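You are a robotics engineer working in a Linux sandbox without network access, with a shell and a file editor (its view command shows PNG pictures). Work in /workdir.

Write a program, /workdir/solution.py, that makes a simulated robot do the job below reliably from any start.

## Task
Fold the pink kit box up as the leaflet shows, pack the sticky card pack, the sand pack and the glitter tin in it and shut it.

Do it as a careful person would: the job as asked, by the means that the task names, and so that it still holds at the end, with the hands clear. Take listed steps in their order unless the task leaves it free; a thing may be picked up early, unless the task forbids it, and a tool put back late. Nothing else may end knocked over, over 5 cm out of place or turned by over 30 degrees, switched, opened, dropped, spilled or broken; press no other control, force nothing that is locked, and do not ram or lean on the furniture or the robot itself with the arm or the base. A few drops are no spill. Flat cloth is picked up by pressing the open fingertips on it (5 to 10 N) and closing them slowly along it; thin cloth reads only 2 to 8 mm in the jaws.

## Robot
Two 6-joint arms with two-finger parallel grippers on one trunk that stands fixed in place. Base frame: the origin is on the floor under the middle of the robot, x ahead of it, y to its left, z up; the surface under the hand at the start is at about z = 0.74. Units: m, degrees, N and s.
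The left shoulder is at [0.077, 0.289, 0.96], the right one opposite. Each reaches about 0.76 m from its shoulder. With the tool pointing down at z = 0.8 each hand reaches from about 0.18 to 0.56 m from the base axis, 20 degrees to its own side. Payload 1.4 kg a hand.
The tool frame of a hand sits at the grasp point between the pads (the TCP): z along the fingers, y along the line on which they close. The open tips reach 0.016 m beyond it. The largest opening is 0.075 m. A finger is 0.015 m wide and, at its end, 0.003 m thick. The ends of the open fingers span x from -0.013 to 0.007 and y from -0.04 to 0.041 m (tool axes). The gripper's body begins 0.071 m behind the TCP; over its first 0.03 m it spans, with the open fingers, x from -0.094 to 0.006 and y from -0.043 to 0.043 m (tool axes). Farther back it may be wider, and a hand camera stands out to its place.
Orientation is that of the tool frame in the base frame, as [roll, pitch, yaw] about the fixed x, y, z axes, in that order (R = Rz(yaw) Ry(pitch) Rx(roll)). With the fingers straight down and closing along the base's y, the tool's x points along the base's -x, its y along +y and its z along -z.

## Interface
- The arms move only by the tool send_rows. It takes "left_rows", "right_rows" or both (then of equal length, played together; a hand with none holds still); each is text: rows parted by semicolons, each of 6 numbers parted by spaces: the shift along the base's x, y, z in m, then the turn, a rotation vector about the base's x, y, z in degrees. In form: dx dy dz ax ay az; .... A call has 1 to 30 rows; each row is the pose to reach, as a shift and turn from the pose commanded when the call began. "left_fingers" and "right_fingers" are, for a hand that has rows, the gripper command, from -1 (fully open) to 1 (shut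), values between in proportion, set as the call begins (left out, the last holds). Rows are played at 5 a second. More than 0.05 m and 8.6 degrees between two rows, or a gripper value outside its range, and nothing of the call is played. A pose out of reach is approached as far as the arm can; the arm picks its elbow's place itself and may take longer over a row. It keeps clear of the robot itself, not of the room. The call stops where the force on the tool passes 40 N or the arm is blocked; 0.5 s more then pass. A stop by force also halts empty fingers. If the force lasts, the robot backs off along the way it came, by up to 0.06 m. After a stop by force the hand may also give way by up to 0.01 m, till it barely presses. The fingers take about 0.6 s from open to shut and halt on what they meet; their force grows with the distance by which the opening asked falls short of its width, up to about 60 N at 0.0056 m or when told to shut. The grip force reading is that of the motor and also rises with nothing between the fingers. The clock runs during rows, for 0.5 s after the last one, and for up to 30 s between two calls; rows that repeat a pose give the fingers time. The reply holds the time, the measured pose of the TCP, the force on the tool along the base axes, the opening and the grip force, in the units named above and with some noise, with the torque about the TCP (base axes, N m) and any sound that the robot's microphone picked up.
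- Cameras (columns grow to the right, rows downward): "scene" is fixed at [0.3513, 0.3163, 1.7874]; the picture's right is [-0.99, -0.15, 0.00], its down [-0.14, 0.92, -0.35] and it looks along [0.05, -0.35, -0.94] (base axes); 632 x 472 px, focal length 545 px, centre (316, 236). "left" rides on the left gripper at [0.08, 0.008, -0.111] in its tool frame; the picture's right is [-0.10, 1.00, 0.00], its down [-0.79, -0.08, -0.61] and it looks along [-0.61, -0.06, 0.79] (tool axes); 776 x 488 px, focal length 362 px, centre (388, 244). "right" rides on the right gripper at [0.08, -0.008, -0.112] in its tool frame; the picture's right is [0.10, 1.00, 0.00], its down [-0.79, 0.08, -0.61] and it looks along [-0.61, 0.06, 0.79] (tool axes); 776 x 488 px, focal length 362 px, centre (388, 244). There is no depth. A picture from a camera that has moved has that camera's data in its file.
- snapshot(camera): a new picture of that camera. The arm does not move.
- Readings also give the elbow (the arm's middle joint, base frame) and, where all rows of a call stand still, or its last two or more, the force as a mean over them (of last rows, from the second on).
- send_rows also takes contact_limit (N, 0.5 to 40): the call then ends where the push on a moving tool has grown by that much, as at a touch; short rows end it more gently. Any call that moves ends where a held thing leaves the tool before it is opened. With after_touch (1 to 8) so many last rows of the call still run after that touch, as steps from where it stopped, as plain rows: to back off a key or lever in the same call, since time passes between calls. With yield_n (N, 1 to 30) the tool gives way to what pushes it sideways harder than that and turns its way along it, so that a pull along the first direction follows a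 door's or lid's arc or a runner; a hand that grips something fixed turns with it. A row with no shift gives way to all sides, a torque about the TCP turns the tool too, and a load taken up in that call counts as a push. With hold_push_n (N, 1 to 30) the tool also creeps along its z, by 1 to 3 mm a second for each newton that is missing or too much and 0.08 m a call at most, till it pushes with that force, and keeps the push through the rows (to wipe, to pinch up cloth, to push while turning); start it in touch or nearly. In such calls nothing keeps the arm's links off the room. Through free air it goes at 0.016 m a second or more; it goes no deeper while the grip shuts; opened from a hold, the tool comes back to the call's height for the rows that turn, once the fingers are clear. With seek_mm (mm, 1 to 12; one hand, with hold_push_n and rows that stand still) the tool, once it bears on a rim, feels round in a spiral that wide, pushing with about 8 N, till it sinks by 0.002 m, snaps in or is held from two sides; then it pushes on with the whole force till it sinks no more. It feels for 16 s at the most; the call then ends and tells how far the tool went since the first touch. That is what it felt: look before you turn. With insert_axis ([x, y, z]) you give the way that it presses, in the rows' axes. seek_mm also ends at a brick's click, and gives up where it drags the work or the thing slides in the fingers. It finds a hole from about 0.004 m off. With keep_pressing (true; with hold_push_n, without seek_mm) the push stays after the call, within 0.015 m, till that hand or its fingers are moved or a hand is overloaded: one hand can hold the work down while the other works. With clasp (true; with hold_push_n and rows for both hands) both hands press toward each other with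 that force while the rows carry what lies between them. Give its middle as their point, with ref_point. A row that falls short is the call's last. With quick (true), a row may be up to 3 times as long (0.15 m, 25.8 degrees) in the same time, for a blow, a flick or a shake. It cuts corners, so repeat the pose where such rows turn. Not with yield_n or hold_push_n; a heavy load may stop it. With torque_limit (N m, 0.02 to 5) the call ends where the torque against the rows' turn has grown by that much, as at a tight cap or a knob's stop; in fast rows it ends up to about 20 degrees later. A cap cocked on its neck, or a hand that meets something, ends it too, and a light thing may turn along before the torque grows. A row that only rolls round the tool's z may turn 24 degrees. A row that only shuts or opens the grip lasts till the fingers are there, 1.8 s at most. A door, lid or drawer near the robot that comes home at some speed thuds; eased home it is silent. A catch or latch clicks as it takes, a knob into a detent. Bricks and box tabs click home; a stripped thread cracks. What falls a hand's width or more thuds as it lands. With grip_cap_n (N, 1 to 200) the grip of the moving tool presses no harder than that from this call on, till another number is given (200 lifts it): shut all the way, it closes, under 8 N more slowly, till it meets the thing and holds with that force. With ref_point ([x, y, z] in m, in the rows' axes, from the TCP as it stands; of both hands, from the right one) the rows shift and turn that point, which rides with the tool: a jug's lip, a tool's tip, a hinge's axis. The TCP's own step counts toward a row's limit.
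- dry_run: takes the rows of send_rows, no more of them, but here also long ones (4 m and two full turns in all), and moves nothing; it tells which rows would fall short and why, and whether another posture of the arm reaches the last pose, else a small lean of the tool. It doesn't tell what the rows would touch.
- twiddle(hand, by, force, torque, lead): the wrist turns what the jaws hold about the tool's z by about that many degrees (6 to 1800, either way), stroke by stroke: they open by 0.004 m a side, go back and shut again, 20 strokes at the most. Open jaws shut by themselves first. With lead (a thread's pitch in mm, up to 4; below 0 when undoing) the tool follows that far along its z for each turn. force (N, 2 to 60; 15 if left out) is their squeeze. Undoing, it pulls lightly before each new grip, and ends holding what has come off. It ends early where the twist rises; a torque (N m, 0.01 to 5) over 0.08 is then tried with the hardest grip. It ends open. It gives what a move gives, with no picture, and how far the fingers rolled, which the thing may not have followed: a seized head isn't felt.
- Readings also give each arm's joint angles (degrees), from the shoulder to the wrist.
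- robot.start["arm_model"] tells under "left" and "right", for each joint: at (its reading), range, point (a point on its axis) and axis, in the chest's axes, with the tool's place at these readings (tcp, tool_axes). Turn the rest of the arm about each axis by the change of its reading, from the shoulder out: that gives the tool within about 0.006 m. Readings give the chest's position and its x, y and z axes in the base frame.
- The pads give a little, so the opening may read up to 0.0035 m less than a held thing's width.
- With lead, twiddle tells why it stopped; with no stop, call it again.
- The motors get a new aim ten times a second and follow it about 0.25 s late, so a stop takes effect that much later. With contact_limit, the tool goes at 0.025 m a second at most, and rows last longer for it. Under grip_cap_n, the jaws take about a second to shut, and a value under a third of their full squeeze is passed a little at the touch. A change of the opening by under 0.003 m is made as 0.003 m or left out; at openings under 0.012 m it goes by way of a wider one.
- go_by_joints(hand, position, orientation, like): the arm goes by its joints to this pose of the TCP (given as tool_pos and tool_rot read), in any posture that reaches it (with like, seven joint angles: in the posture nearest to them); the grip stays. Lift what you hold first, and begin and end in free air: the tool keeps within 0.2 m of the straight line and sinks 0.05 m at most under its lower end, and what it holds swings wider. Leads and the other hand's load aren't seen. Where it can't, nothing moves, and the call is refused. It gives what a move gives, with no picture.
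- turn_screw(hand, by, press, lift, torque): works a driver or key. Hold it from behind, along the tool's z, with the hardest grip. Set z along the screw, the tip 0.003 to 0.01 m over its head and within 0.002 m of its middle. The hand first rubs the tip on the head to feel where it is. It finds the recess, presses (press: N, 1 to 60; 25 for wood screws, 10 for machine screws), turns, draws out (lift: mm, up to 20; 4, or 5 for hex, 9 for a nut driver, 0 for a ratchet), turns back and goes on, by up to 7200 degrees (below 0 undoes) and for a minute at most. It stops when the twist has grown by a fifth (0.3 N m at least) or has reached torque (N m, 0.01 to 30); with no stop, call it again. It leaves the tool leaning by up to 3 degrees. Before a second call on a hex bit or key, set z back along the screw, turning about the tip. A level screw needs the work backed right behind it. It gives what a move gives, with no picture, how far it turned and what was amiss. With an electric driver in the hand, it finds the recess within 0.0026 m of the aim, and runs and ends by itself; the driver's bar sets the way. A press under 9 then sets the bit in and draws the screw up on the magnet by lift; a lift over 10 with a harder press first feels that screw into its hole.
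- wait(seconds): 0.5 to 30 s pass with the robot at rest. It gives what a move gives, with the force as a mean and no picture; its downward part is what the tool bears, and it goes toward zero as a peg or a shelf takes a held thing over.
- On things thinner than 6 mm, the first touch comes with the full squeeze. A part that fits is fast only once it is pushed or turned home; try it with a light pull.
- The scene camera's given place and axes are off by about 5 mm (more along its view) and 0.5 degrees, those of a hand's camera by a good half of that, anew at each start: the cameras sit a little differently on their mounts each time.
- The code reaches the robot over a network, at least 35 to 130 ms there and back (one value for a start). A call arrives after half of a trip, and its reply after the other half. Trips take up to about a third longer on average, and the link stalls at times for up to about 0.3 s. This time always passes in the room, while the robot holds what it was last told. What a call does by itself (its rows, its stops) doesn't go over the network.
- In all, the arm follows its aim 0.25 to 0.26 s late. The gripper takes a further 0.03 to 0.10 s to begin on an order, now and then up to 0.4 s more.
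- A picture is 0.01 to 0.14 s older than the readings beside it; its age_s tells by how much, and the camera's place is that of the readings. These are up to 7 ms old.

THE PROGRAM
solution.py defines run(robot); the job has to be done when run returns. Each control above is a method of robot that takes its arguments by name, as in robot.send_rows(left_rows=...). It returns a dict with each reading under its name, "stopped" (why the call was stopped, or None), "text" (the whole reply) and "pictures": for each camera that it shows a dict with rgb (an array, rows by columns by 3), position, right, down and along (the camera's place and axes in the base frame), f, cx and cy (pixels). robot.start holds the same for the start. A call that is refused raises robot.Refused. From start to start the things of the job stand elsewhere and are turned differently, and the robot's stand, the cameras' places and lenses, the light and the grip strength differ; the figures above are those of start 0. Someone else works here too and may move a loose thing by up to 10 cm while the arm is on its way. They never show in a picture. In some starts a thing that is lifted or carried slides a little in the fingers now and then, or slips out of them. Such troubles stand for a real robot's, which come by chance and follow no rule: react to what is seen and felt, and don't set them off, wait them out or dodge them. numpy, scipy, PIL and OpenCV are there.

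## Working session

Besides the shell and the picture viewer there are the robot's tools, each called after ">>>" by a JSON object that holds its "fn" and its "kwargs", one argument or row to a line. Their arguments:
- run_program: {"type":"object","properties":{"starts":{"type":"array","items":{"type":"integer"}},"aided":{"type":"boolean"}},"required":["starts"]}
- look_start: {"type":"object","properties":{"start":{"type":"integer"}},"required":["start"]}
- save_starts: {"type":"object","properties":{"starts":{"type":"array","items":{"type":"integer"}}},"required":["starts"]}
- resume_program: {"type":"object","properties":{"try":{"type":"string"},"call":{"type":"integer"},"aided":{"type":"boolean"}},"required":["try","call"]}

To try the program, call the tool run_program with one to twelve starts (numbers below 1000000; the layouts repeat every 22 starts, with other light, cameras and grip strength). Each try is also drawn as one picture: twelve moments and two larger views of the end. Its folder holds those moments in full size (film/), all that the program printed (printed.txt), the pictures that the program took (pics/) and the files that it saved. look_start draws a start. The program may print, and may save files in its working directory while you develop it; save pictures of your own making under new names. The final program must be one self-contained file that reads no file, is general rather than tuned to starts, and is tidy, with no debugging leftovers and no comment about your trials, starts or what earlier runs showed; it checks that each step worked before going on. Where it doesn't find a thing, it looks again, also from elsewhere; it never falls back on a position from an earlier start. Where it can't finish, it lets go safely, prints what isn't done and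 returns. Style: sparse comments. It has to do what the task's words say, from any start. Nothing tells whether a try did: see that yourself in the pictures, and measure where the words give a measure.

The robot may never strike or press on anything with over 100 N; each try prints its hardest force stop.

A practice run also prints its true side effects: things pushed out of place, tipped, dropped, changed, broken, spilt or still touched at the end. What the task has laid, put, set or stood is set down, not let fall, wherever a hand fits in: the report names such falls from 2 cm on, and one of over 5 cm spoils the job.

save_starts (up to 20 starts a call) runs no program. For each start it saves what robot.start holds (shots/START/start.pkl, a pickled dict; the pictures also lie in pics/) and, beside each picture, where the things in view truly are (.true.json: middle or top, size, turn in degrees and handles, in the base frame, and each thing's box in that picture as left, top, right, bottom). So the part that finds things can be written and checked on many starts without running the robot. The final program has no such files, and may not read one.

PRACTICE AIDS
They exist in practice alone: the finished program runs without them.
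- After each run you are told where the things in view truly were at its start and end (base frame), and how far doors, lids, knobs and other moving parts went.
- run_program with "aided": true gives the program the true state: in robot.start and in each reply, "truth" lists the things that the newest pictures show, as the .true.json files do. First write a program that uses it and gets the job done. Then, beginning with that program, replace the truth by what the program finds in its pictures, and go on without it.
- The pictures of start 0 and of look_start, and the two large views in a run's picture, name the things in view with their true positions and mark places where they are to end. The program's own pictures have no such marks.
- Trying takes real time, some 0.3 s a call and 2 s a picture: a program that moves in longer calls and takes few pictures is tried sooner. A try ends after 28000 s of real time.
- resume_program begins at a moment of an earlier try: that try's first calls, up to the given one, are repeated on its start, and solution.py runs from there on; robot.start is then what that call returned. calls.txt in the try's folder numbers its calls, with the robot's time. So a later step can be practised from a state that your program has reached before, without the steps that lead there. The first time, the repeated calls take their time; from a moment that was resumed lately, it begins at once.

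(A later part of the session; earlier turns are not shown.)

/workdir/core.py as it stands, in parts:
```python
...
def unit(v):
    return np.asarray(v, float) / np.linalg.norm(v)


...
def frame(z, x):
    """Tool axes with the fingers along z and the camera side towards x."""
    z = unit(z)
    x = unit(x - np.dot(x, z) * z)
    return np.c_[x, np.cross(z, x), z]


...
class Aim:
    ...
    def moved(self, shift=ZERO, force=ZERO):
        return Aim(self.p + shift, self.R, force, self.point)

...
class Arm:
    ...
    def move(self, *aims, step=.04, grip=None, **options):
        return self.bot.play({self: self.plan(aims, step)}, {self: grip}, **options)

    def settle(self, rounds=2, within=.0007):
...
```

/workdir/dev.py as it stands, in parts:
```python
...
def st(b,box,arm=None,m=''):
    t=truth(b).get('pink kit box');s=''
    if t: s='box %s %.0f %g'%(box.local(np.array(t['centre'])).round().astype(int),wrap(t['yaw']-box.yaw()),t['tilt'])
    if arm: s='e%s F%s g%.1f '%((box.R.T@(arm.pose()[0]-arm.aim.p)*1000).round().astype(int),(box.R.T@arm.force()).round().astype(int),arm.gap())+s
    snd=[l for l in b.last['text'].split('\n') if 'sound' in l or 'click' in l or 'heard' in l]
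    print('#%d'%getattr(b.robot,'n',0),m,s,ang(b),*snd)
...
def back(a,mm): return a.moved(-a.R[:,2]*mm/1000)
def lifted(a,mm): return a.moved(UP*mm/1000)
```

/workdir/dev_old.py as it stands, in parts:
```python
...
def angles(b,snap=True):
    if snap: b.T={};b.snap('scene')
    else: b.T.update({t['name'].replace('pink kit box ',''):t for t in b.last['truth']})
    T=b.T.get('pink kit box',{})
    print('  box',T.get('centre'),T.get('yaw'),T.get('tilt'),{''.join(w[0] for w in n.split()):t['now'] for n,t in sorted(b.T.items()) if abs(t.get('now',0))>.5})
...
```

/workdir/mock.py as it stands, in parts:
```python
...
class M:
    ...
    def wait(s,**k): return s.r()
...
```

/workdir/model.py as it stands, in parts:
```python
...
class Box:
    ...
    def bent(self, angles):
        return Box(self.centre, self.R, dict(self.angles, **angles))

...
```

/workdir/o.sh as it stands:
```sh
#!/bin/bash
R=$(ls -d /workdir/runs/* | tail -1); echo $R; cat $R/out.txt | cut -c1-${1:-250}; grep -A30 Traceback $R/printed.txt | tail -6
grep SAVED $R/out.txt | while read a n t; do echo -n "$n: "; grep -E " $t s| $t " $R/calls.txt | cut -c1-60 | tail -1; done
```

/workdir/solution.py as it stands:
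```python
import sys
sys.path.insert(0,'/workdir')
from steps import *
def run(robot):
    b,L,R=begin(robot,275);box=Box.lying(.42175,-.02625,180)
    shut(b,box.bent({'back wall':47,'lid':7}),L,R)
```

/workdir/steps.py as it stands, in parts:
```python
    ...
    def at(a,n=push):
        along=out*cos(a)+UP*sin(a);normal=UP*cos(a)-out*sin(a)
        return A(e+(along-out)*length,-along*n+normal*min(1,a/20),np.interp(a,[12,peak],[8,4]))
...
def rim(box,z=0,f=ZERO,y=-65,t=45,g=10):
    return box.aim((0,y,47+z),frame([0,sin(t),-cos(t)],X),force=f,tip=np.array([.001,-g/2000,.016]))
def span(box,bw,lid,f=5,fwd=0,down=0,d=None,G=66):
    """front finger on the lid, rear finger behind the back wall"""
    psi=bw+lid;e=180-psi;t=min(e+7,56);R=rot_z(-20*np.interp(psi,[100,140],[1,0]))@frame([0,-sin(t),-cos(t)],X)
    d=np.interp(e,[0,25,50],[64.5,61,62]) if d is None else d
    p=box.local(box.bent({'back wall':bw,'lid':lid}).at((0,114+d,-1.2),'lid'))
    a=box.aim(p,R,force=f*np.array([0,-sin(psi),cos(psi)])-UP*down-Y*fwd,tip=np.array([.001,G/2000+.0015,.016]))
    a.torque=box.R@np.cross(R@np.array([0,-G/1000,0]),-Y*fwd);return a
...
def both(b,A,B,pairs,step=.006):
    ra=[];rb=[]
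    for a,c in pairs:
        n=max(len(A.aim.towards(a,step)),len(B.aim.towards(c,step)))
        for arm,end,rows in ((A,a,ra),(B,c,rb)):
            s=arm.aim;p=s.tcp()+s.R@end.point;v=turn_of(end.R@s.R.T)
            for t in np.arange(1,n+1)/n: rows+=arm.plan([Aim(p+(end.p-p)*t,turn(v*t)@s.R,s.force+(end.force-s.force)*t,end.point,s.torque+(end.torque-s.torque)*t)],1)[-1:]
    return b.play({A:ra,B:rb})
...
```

>>> {"fn": "resume_program", "kwargs": {
  "try": "056_start1",
  "call": 275,
  "aided": true
}}

```text
start 1: the program ran to its end; ended at 475 s after 32 calls; force stops 0; side effects: none; picture: runs/057_start1/film.png
truly, at the start (base frame, m): pink kit box middle [0.416, -0.038, 0.741], turned -92.0 degrees; sticky card pack middle [0.37, -0.352, 0.748], turned 7.0 degrees; pink kit box inside top [0.417, -0.038, 0.743], turned -92.0 degrees; sand pack middle [0.609, 0.262, 0.749], turned 132.0 degrees; glitter tin middle [0.383, 0.231, 0.749], turned -76.0 degrees; pink kit box right front ear middle [0.319, -0.134, 0.741], turned to -0.0 degrees (shut 90.0, open 0.0); pink kit box right side middle [0.413, -0.137, 0.741], turned to -0.0 degrees (shut 90.0, open 0.0); pink kit box front wall middle [0.324, -0.035, 0.741], turned to -0.0 degrees (shut 90.0, open 0.0); pink kit box right back ear middle [0.504, -0.139, 0.741], turned to 0.0 degrees (shut 90.0, open 0.0); pink kit box wall top middle [0.298, -0.035, 0.741], turned to -0.0 degrees (shut 90.0, open 0.0); pink kit box left front ear middle [0.324, 0.064, 0.741], turned to -0.0 degrees (shut 90.0, open 0.0); pink kit box inner wall middle [0.273, -0.034, 0.741], turned to 0.0 degrees (shut 90.0, open 0.0); pink kit box left side middle [0.419, 0.061, 0.741], turned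 to -0.0 degrees (shut 90.0, open 0.0); pink kit box back wall middle [0.507, -0.04, 0.741], turned to -0.0 degrees (shut 90.0, open 0.0); pink kit box right lid wing middle [0.594, -0.132, 0.741], turned to 0.0 degrees (shut 90.0, open 0.0); pink kit box left back ear middle [0.51, 0.058, 0.741], turned to 0.0 degrees (shut 90.0, open 0.0)
truly, at the end (base frame, m): pink kit box middle [0.422, 0.098, 0.741], turned -178.0 degrees; sticky card pack middle [0.37, -0.352, 0.748], turned 7.0 degrees; pink kit box inside top [0.422, 0.096, 0.743], turned -178.0 degrees; sand pack middle [0.609, 0.262, 0.749], turned 132.0 degrees; glitter tin middle [0.383, 0.231, 0.749], turned -76.0 degrees; pink kit box lid middle [0.427, -0.016, 0.838], turned to 26.7 degrees (shut 90.0, open 0.0); pink kit box lid flap middle [0.427, -0.017, 0.91], turned to 68.6 degrees (shut 90.0, open 0.0); pink kit box wall top middle [0.419, 0.164, 0.787], turned to 77.8 degrees (shut 90.0, open 0.0); pink kit box inner wall middle [0.419, 0.16, 0.766], turned to 101.1 degrees (shut 90.0, open 0.0); pink kit box left side middle [0.499, 0.101, 0.764], turned to 88.7 degrees (shut 90.0, open 0.0); pink kit box left back ear middle [0.476, 0.035, 0.764], turned to 91.6 degrees (shut 90.0, open 0.0); pink kit box front wall middle [0.419, 0.167, 0.764], turned to 89.5 degrees (shut 90.0, open 0.0); pink kit box right back ear middle [0.373, 0.032, 0.764], turned to 94.2 degrees (shut 90.0, open 0.0); pink kit box back wall middle [0.425, 0.014, 0.759], turned to 49.2 degrees (shut 90.0, open 0.0); pink kit box right side middle [0.345, 0.095, 0.764], turned to 88.7 degrees (shut 90.0, open 0.0); pink kit box right front ear middle [0.371, 0.162, 0.765], turned to 89.6 degrees (shut 90.0, open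 0.0)
truly, parts that move: pink kit box right front ear turns from 90 (shut) to 0 (open) degrees: -0 at the start, -0 to 90.2 on the way, 89.6 at the end; pink kit box right side turns from 90 (shut) to 0 (open) degrees: -0 at the start, -0 to 88.7 on the way, 88.7 at the end; pink kit box front wall turns from 90 (shut) to 0 (open) degrees: -0 at the start, -0 to 90.6 on the way, 89.5 at the end; pink kit box right back ear turns from 90 (shut) to 0 (open) degrees: 0 at the start, 0 to 94.4 on the way, 94.2 at the end; pink kit box wall top turns from 90 (shut) to 0 (open) degrees: -0 at the start, -0 to 78.4 on the way, 77.8 at the end; pink kit box left front ear turns from 90 (shut) to 0 (open) degrees: -0 at the start, -0 to 90.2 on the way, 89.6 at the end; pink kit box inner wall turns from 90 (shut) to 0 (open) degrees: 0 at the start, 0 to 102.2 on the way, 101.1 at the end; pink kit box left side turns from 90 (shut) to 0 (open) degrees: -0 at the start, -0 to 88.7 on the way, 88.7 at the end
```

```bash
cd /workdir; ./o.sh 200 | sed 's/fw=90 //; s/iw=10. //; s/[lr]fe=90 //g; s/wt=7.//'
```

```text
/workdir/runs/057_start1
#281 press e[ 2  2 -3] F[  0   2 -17] g9.9 box [1 0 0] 0 0 fw=91 llw=86 ls=89 l=8 lf=69 rbe=94 rs=89 
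#284 (90, 16) e[ 4  0 -5] F[-1 -1  0] g65.8 box [0 0 0] 0 0 bw=89 fw=91 lbe=92 llw=86 l=13 lf=69 rbe=94 
#285 (90, 54) e[-5  0 -2] F[ 2  0 -3] g66.0 box [0 0 0] 0 0 bw=91 fw=91 lbe=93 llw=86 l=47 lf=69 rbe=94 
#286 free e[-1  0 -2] F[ 0 -1  1] g9.2 box [1 0 0] 0 0 bw=91 lbe=93 llw=86 l=48 lf=69 rbe=94 
#289 low e[ 1  2 -2] F[ 0 -1 -3] g65.8 box [ 1 -6  0] 0 0 bw=91 lbe=93 llw=86 l=51 lf=69 rbe=94 
#293 at e[-1  1  0] F[ 0 -1  0] g0.0 box [ 1 -6  0] 0 0 bw=91 lbe=93 llw=86 l=51 lf=69 rbe=94 
#294 (66, 72) e[2 6 1] F[ 0 -1  2] g0.0 box [  3 -21   0] 0 0 bw=91 lbe=92 llw=86 l=44 lf=69 rbe=94 
#294    H e[ 4 -6  2] F[-1 -2  1] g65.8 box [  3 -21   0] 0 0 bw=91 lbe=92 llw=86 l=44 lf=69 rbe=94 
#295 (67, 90) e[ 3 10  3] F[0 0 2] g0.0 box [  1 -51   0] 0 0 bw=79 lbe=92 llw=86 l=36 lf=69 rbe=94 
#295    H e[  2 -13   7] F[-1 -2  0] g65.8 box [  1 -51   0] 0 0 bw=79 lbe=92 llw=86 l=36 lf=69 rbe=94 
#296 (68, 108) e[ 3 10  4] F[0 0 2] g0.0 box [  2 -92   0] 0 0 bw=58 lbe=92 llw=86 ls=89 l=29 lf=69 rbe=94 rs=89 
#296    H e[  1 -16  10] F[ 0 -1 -1] g65.8 box [  2 -92   0] 0 0 bw=58 lbe=92 llw=86 ls=89 l=29 lf=69 rbe=94 rs=89 
#297 (74, 108) e[ 2 10  6] F[0 0 2] g0.0 box [   1 -101    0] 1 0 bw=56 lbe=92 llw=86 ls=89 l=29 lf=69 rbe=94 rs=89 
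#297    H e[ -1 -19   9] F[ 0 -1 -1] g65.8 box [   1 -101    0] 1 0 bw=56 lbe=92 llw=86 ls=89 l=29 lf=69 rbe=94 rs=89 
#298 (80, 106) e[ 2 11  6] F[0 0 2] g0.0 box [   1 -108    0] 1 0 bw=54 lbe=92 llw=86 ls=89 l=28 lf=69 rbe=94 rs=89 
#298    H e[ -2 -21   8] F[ 0 -1 -1] g65.8 box [   1 -108    0] 1 0 bw=54 lbe=92 llw=86 ls=89 l=28 lf=69 rbe=94 rs=89 
#299 (83, 104) e[ 2 10  5] F[0 0 2] g0.0 box [   0 -114    0] 1 0 bw=54 lbe=92 llw=86 ls=89 l=28 lf=69 rbe=94 rs=89 
#299    H e[ -3 -22   8] F[ 0  0 -1] g65.8 box [   0 -114    0] 1 0 bw=54 lbe=92 llw=86 ls=89 l=28 lf=69 rbe=94 rs=89 
#301 out e[-9  1  1] F[ 4 -1 -2] g0.0 box [   0 -114    0] 1 0 bw=49 lbe=92 ls=89 l=27 rbe=94 rs=89 
#303 down e[  2  15 -14] F[0 0 2] g65.8 box [   1 -116    0] 2 0 bw=49 lbe=92 ls=89 l=27 rbe=94 rs=89 
#306 off e[-3  2 -2] F[1 0 2] g74.7 box [   0 -124    0] 2 0 bw=49 lbe=92 ls=89 l=27 lf=69 rbe=94 rs=89 
#307 end e[-1  3  0] F[ 0 -1 -2] g74.7 box [   0 -124    0] 2 0 bw=49 lbe=92 ls=89 l=27 lf=69 rbe=94 rs=89 
```

```bash
cd /workdir; cat >> steps.py <<'E'
def stop(box,y=0,fwd=0,G=66,t=45):
    return box.aim((0,70.2+y,34),frame([0,-sin(t),-cos(t)],X),force=[0,-fwd,0],tip=np.array([.001,-G/2000,.016]))
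def vee(box,psi,u,f=0,bw=86,G=42,rel=33,up=0):
    """lower fingertip u mm beyond the flap's crease, the upper one on the lid"""
    bx=box.bent({'back wall':bw,'lid':psi-bw});R=frame([0,-sin(rel),cos(rel)],X)
    a=bx.aim((0,242+u,G*sin(rel)-1.2-up),R,'lid',tip=np.array([.001,G/2000,.016]));a.force=f*unit(box.at((0,70,40))-a.p);return a
def shut(b,box,W,H,a0=67):
    bw0=box.angles['back wall']
    W.go(rim(box,40),grip=10);W.move(rim(box,6));W.settle();W.move(rim(box,-1),step=.003);W.move(rim(box,f=[0,5,-20]));st(b,box,W,'press')
    H.move(back(span(box,bw0-8,0,0),50),grip=66);H.move(span(box,bw0-8,0,0))
    H.move(*[span(box,*v,f=4,down=1) for v in ((60,8),(75,12),(90,16),(90,32),(90,45))],step=.012);H.move(stop(box,0,2).moved(force=box.R@[0,-2,-4]),step=.008);st(b,box,H,'stop')
    W.move(rim(box),rim(box,10),rim(box,14,y=-105),step=.015);st(b,box,W,'free')
    W.move(lifted(vee(box,135,24,bw=90).moved(box.R@Y*-.07),0),lifted(vee(box,135,22,bw=90),10),grip=42);W.move(vee(box,135,22,bw=90),vee(box,155,20,bw=89),step=.01);W.settle();st(b,box,W,'vee')
    for psi,u,f in ((155,8,4),(155,-2,12),(156,-14,18),(163,-14,18),(170,-14,18)):
        both(b,W,H,[(vee(box,psi,u,f),stop(box,0,f*.85))]);st(b,box,W,(psi,u));st(b,box,H,'   H')
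    both(b,W,H,[(vee(box,171,0,8),stop(box,0,7)),(vee(box,171,14,0),stop(box,0,2))]);st(b,box,W,'out')
    P=lambda z,f:box.aim((0,-32,46.2+z),frame(-UP,X),force=-UP*f,tip=np.array([.001,-.0225,.016]))
    W.move(P(14,3),P(0,10),P(0,16),step=.005);wait(b,1);st(b,box,W,'down')
    H.move(stop(box,12),back(stop(box,12),50));W.move(P(0,0),P(60,0),step=.015);st(b,box,W,'off');wait(b,10);st(b,box,H,'end')
E
python3 mock.py
```

```text
Traceback (most recent call last):
  File "/workdir/mock.py", line 24, in <module>
    runpy.run_path('/workdir/solution.py')['run'](M());print('mock ok',file=sys.stderr)
    ~~~~~~~~~~~~~~~~~~~~~~~~~~~~~~~~~~~~~~~~~~~~~^^^^^
  File "/workdir/solution.py", line 6, in run
    shut(b,box.bent({'back wall':47,'lid':7}),L,R)
    ~~~~^^^^^^^^^^^^^^^^^^^^^^^^^^^^^^^^^^^^^^^^^^
  File "/workdir/steps.py", line 294, in shut
    W.move(lifted(vee(box,135,24,bw=90).moved(box.R@Y*-.07),0),lifted(vee(box,135,22,bw=90),10),grip=42);W.move(vee(box,135,22,bw=90),vee(box,155,20,bw=89),step=.01);W.settle();st(b,box,W,'vee')
    ~~~~~~^^^^^^^^^^^^^^^^^^^^^^^^^^^^^^^^^^^^^^^^^^^^^^^^^^^^^^^^^^^^^^^^^^^^^^^^^^^^^^^^^^^^^^^^^^^^^^
  File "/workdir/core.py", line 237, in move
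    return self.bot.play({self: self.plan(aims, step)}, {self: grip}, **options)
                                ~~~~~~~~~^^^^^^^^^^^^
  File "/workdir/core.py", line 230, in plan
    q = self.solve(self.aim)
  File "/workdir/core.py", line 218, in solve
    raise Failed('a pose is out of reach %s' % q)
core.Failed: a pose is out of reach [30.89 63.74 28.22 98.02 98.42 35.29]
```

```bash
cd /workdir; ls; wc -l *.py; cat solution.py; cat core.py
```

```text
__pycache__
blank.py
core.py
dev.py
dev_old.py
feas.py
film.py
kin.py
mock.py
model.py
o.sh
pics
poses.py
runs
shots
solution.py
start0
steps.py
tmp
tools_m.py
   48 blank.py
  300 core.py
   50 dev.py
  172 dev_old.py
   47 feas.py
   10 film.py
   53 kin.py
   24 mock.py
   82 model.py
   21 poses.py
    6 solution.py
  300 steps.py
   14 tools_m.py
 1127 total
import sys
sys.path.insert(0,'/workdir')
from steps import *
def run(robot):
    b,L,R=begin(robot,275);box=Box.lying(.42175,-.02625,180)
    shut(b,box.bent({'back wall':47,'lid':7}),L,R)
import numpy as np
from scipy.spatial.transform import Rotation as Rot

TABLE = 0.74
SIDE = {'left': 1, 'right': -1}
OTHER = {'left': 'right', 'right': 'left'}
LIMITS = np.array([[-148, 173], [-88, 118], [2, 175], [-88, 88], [2, 178], [-118, 118.]])
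STIFFNESS = np.array([4.4, 7.1, 4.4, .39, .33, .18])
FRICTION = np.array([.08, .24, .14, .45, .55, .62])
FLEX = np.array([.01, .028, .01, .44, .43, .1])
FLANGE = np.array([[0, 0, 1.], [0, 1, 0], [-1, 0, 0]])
DOWN = np.diag([-1., 1, -1])
TIP = np.array([.0015, 0, .014])
ZERO = np.zeros(3)
# Arm errors: joint offsets, base shift, base tilt, link lengths, sag, camera shift, camera turn.
ERROR_MEAN = np.r_[0, .65, -.1, 0, 0, 0, 0, 0, -3.3, 0, -1, -1.7, -1.4, -.5, 0, .28, .05, .44, .43, 0, np.zeros(6)]
ERROR_SD = np.r_[1, .5, .5, 2, 2, 2.5, 10, 6, 3, .15, .2, .8, .8, .6, .01, .1, .1, .15, .15, .05, [2.7] * 3, [.25] * 3]


class Failed(Exception):
    pass


def sin(a):
    return np.sin(np.radians(a))


def cos(a):
    return np.cos(np.radians(a))


def atan2(y, x):
    return np.degrees(np.arctan2(y, x))


def wrap(a):
    return (a + 180) % 360 - 180


def unit(v):
    return np.asarray(v, float) / np.linalg.norm(v)


def rot_x(a):
    return np.array([[1., 0, 0], [0, cos(a), -sin(a)], [0, sin(a), cos(a)]])


def rot_y(a):
    return np.array([[cos(a), 0, sin(a)], [0, 1., 0], [-sin(a), 0, cos(a)]])


def rot_z(a):
    return np.array([[cos(a), -sin(a), 0], [sin(a), cos(a), 0], [0, 0, 1.]])


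def turn(v):
    return Rot.from_rotvec(np.radians(v)).as_matrix()


def turn_of(R):
    return np.degrees(Rot.from_matrix(R).as_rotvec())


def frame(z, x):
    """Tool axes with the fingers along z and the camera side towards x."""
    z = unit(z)
    x = unit(x - np.dot(x, z) * z)
    return np.c_[x, np.cross(z, x), z]


def arm_base(hand):
    return np.array([.06, .3 * SIDE[hand], .96])


def chain(hand, q, link=ZERO):
    """Joint points, joint axes and the tool's pose."""
    s, base = SIDE[hand], arm_base(hand)
    R0 = rot_z(-s * q[0])
    shoulder = base + R0 @ [.02, 0, 0]
    R1 = R0 @ rot_y(q[1])
    elbow = shoulder + R1 @ [0, 0, .264 + link[0]]
    R2 = R1 @ rot_y(q[2] - 90)
    fore = elbow + R2 @ [.245 + link[1], 0, .06 + .24 * link[1]]
    R3 = R2 @ rot_y(q[3])
    wrist = fore + R3 @ [.074 + link[2], 0, 0]
    R4 = R3 @ rot_z(s * (q[4] - 90))
    R5 = R4 @ rot_x(-s * q[5])
    points = np.array([base, shoulder, elbow, fore, wrist, wrist])
    axes = np.array([[0, 0, -s], R0[:, 1], R0[:, 1], R0[:, 1], s * R3[:, 2], -s * R4[:, 0]])
    return points, axes, wrist + R5 @ [.1663, 0, -.044], R5 @ FLANGE


def inverse(hand, p, R):
    s = SIDE[hand]
    w = p - .1663 * R[:, 2] - .044 * R[:, 0] - arm_base(hand)
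    yaw = atan2(w[1], w[0])
    z = rot_z(-yaw) @ R[:, 2]
    pitch, swing = atan2(-z[2], z[0]), np.degrees(np.arcsin(np.clip(z[1], -1, 1)))
    M = (rot_z(yaw) @ rot_y(pitch) @ rot_z(swing)).T @ R @ FLANGE.T
    r, u = np.hypot(w[0], w[1]) - .02 - .074 * cos(pitch), w[2] + .074 * sin(pitch)
    upper, fore = .264, np.hypot(.245, .06)
    c = (r * r + u * u - upper ** 2 - fore ** 2) / (2 * upper * fore)
    if abs(c) > 1:
        return None
    bend = np.degrees(np.arccos(c))
    shoulder = atan2(r, u) - atan2(fore * sin(bend), upper + fore * c)
    elbow = bend + atan2(.06, .245)
    return np.array([-s * yaw, shoulder, elbow, pitch - shoulder - elbow + 90, 90 + s * swing,
                     -s * atan2(M[2, 1], M[1, 1])])


def margin(hand, p, R):
    q = inverse(hand, p, R)
    return -99 if q is None else min(np.min(q - LIMITS[:, 0]), np.min(LIMITS[:, 1] - q), q[2] - 20)


def levers(hand, q, point):
    """Joint torques for each newton at a point of the tool."""
    points, axes, p, R = chain(hand, q)
    return np.cross(axes, p + R @ point - points)


def gravity(hand, q):
    P, A, p, R = chain(hand, q)
    masses = [(1.47, (P[1] + P[2]) / 2), (.98, (P[2] + P[3]) / 2),
              (.47, P[3] + (P[4] - P[3]) * .676 + SIDE[hand] * A[4] * .03),
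              (.4, P[4] + R[:, 2] * .01), (.7, p - R @ [.035, 0, .09])]
    torque = np.zeros(6)
    for j, (mass, centre) in enumerate(masses, 2):
        d = centre - P[:j]
        torque[:j] -= 9.81 * mass * (A[:j, 0] * d[:, 1] - A[:j, 1] * d[:, 0])
    return torque / [1, 10, 5, 1, 1, 1]


def true_pose(hand, q, error):
    p, R = chain(hand, q + error[:6] + error[14:20] * gravity(hand, q), error[11:14] / 1000)[2:]
    tilt = turn([error[9], error[10], 0])
    return arm_base(hand) + tilt @ (p - arm_base(hand)) + error[6:9] / 1000, tilt @ R


def camera_pose(hand, q, error):
    s = SIDE[hand]
    p, R = true_pose(hand, q, error)
    mount = frame([-.6088, -.0596 * s, .791], np.array([-.0974 * s, .9952, 0]))
    return p + R @ (np.array([.0803, .0078 * s, -.1119]) + error[20:23] / 1000), R @ turn(error[23:26]) @ mount


class Aim:
    """A pose of a point of the tool, and the force and torque that it is to exert there."""

    def __init__(self, p, R, force=ZERO, point=TIP, torque=ZERO):
        self.p, self.R, self.point = np.array(p, float), R, np.array(point, float)
        self.force, self.torque = np.array(force, float), np.array(torque, float)

    def tcp(self):
        return self.p - self.R @ self.point

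    def moved(self, shift=ZERO, force=ZERO):
        return Aim(self.p + shift, self.R, force, self.point)

    def towards(self, end, step):
        p = self.tcp() + self.R @ end.point
        v = turn_of(end.R @ self.R.T)
        n = max(np.linalg.norm(end.p - p) / step, np.linalg.norm(end.tcp() - self.tcp()) / .04,
                np.linalg.norm(v) / 6.5, np.linalg.norm(end.force - self.force) / 5)
        n = max(1, int(np.ceil(n - 1e-3)))
        return [Aim(p + (end.p - p) * t, turn(v * t) @ self.R, self.force + (end.force - self.force) * t, end.point,
                    self.torque + (end.torque - self.torque) * t) for t in np.arange(1, n + 1) / n]


class Arm:
    def __init__(self, bot, hand):
        self.bot, self.hand = bot, hand
        self.error, self.cov = ERROR_MEAN.copy(), np.diag(ERROR_SD ** 2)
        self.resume()

    def resume(self):
        self.command = self.reading()
        self.wanted, self.lead = self.joints(), np.zeros(6)
        self.aim = Aim(*true_pose(self.hand, self.wanted, self.error), point=ZERO)

    def reading(self):
        last = self.bot.last
        return (np.array(last[self.hand + '_tool_pos']),
                Rot.from_euler('xyz', last[self.hand + '_tool_rot'], degrees=True).as_matrix())

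    def joints(self):
        coarse = np.delete(self.bot.last[self.hand + '_joint angles'], 2)
        fine = inverse(self.hand, *self.reading())
        return fine if fine is not None and abs(fine - coarse).max() < 1 else coarse

    def gap(self):
        return self.bot.last[self.hand + '_finger_gap'] * 1000

    def force(self):
        """The force that the tool exerts, from how far the joints trail their command."""
        q, commanded = self.joints(), inverse(self.hand, *self.command)
        if commanded is None:
            return ZERO
        A = levers(self.hand, q, self.aim.point) / (STIFFNESS * FRICTION)[:, None]
        return np.linalg.lstsq(A, (commanded - q - self.lead) / FRICTION, rcond=None)[0]

    def pose(self, point=None):
        q = self.joints()
        q = q - FLEX * (levers(self.hand, q, self.aim.point) @ self.force())
        p, R = true_pose(self.hand, q, self.error)
        return p + R @ (self.aim.point if point is None else point), R

    def solve(self, aim):
        p, R = aim.tcp(), aim.R
        for _ in range(3):
            q = inverse(self.hand, p, R)
            if q is None:
                raise Failed('a pose is out of reach')
            at, axes = true_pose(self.hand, q, self.error)
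            p, R = p + aim.tcp() - at, aim.R @ axes.T @ R
        if np.any(q < LIMITS[:, 0]) or np.any(q > LIMITS[:, 1]):
            raise Failed('a pose is out of reach %s' % q)
        return q

    def loaded(self, q, aim):
        torque = levers(self.hand, q, aim.point) @ aim.force + chain(self.hand, q)[1] @ aim.torque
        return chain(self.hand, q + self.lead + torque * (1 / STIFFNESS + FLEX))[2:]

    def plan(self, aims, step):
        """Commanded poses that lead the joints by their friction and by the load."""
        poses = []
        for end in aims:
            for self.aim in self.aim.towards(end, step):
                q = self.solve(self.aim)
                self.lead = np.clip(self.lead + 2 * (q - self.wanted), -FRICTION, FRICTION)
                self.wanted = q
                poses.append(self.loaded(q, self.aim))
        return poses

    def move(self, *aims, step=.04, grip=None, **options):
        return self.bot.play({self: self.plan(aims, step)}, {self: grip}, **options)

    def settle(self, rounds=2, within=.0007):
        bias = np.zeros(6)
        for k in range(rounds):
            miss = self.wanted - self.joints()
            if np.linalg.norm(np.radians(miss) @ levers(self.hand, self.wanted, self.aim.point)) < within:
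                break
            off = abs(miss) > .3 * FRICTION
            same = off & (self.lead * miss > .9 * FRICTION * abs(miss))
            bias += np.clip(miss, -FRICTION, FRICTION) * same
            self.lead = np.where(off, FRICTION * np.sign(miss), self.lead)
            self.bot.play({self: [self.loaded(self.wanted + bias, self.aim)]})

    def grip(self, gap, **options):
        self.bot.play({self: [self.command] * 3}, {self: gap}, **options)

    def go(self, aim, grip=None):
        """Goes by the joints, through free air."""
        start, q = self.wanted, self.solve(aim)
        n = int(max(abs(q - start).max() / 6, np.linalg.norm(aim.tcp() - self.aim.tcp()) / .04)) + 1
        self.aim, self.wanted, self.lead = aim, q, np.clip(2 * (q - start), -FRICTION, FRICTION)
        path = [chain(self.hand, start + (q - start) * t + self.lead)[2:] for t in np.arange(1, n + 1) / n]
        return self.bot.play({self: path}, {self: grip})


class Bot:
    def __init__(self, robot):
        self.robot, self.last = robot, robot.start
        if 'left_tool_pos' not in self.last:
            self.last = robot.wait(seconds=.5)
        self.arms = {hand: Arm(self, hand) for hand in SIDE}

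    def play(self, paths, grips=None, **options):
        """Sends commanded poses as rows; returns whether all were played."""
        paths = {arm: self.divided([arm.command] + path) for arm, path in paths.items()}
        count = max(map(len, paths.values()))
        for k in range(0, count, 30):
            call = dict(options)
            for arm, path in paths.items():
                part = (path + path[-1:] * (count - len(path)))[k:k + 30]
                p0, R0 = arm.command
                call[arm.hand + '_rows'] = '; '.join(
                    '%.5f %.5f %.5f %.3f %.3f %.3f' % (*(p - p0), *turn_of(R @ R0.T)) for p, R in part)
                if (grips or {}).get(arm) is not None:
                    call[arm.hand + '_fingers'] = float(np.clip(1 - grips[arm] / 37.5, -1, 1))
                arm.command = part[-1]
            self.last = self.robot.send_rows(**call)
            if 'heard' in self.last: print('HEARD', self.last['heard'])
            if self.last['stopped'] or 'short by' in self.last['text']:
                print('STOP', self.last['stopped'], [l for l in self.last['text'].split('\n') if 'short' in l])
                for arm in paths:
                    arm.resume()
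                return False
        return True

    @staticmethod
    def divided(poses):
        out = []
        for (p0, R0), (p1, R1) in zip(poses, poses[1:]):
            v = turn_of(R1 @ R0.T)
            n = int(max(np.linalg.norm(p1 - p0) / .048, np.linalg.norm(v) / 8.3)) + 1
            out += [(p0 + (p1 - p0) * k / n, turn(v * k / n) @ R0) for k in range(1, n + 1)]
        return out
```

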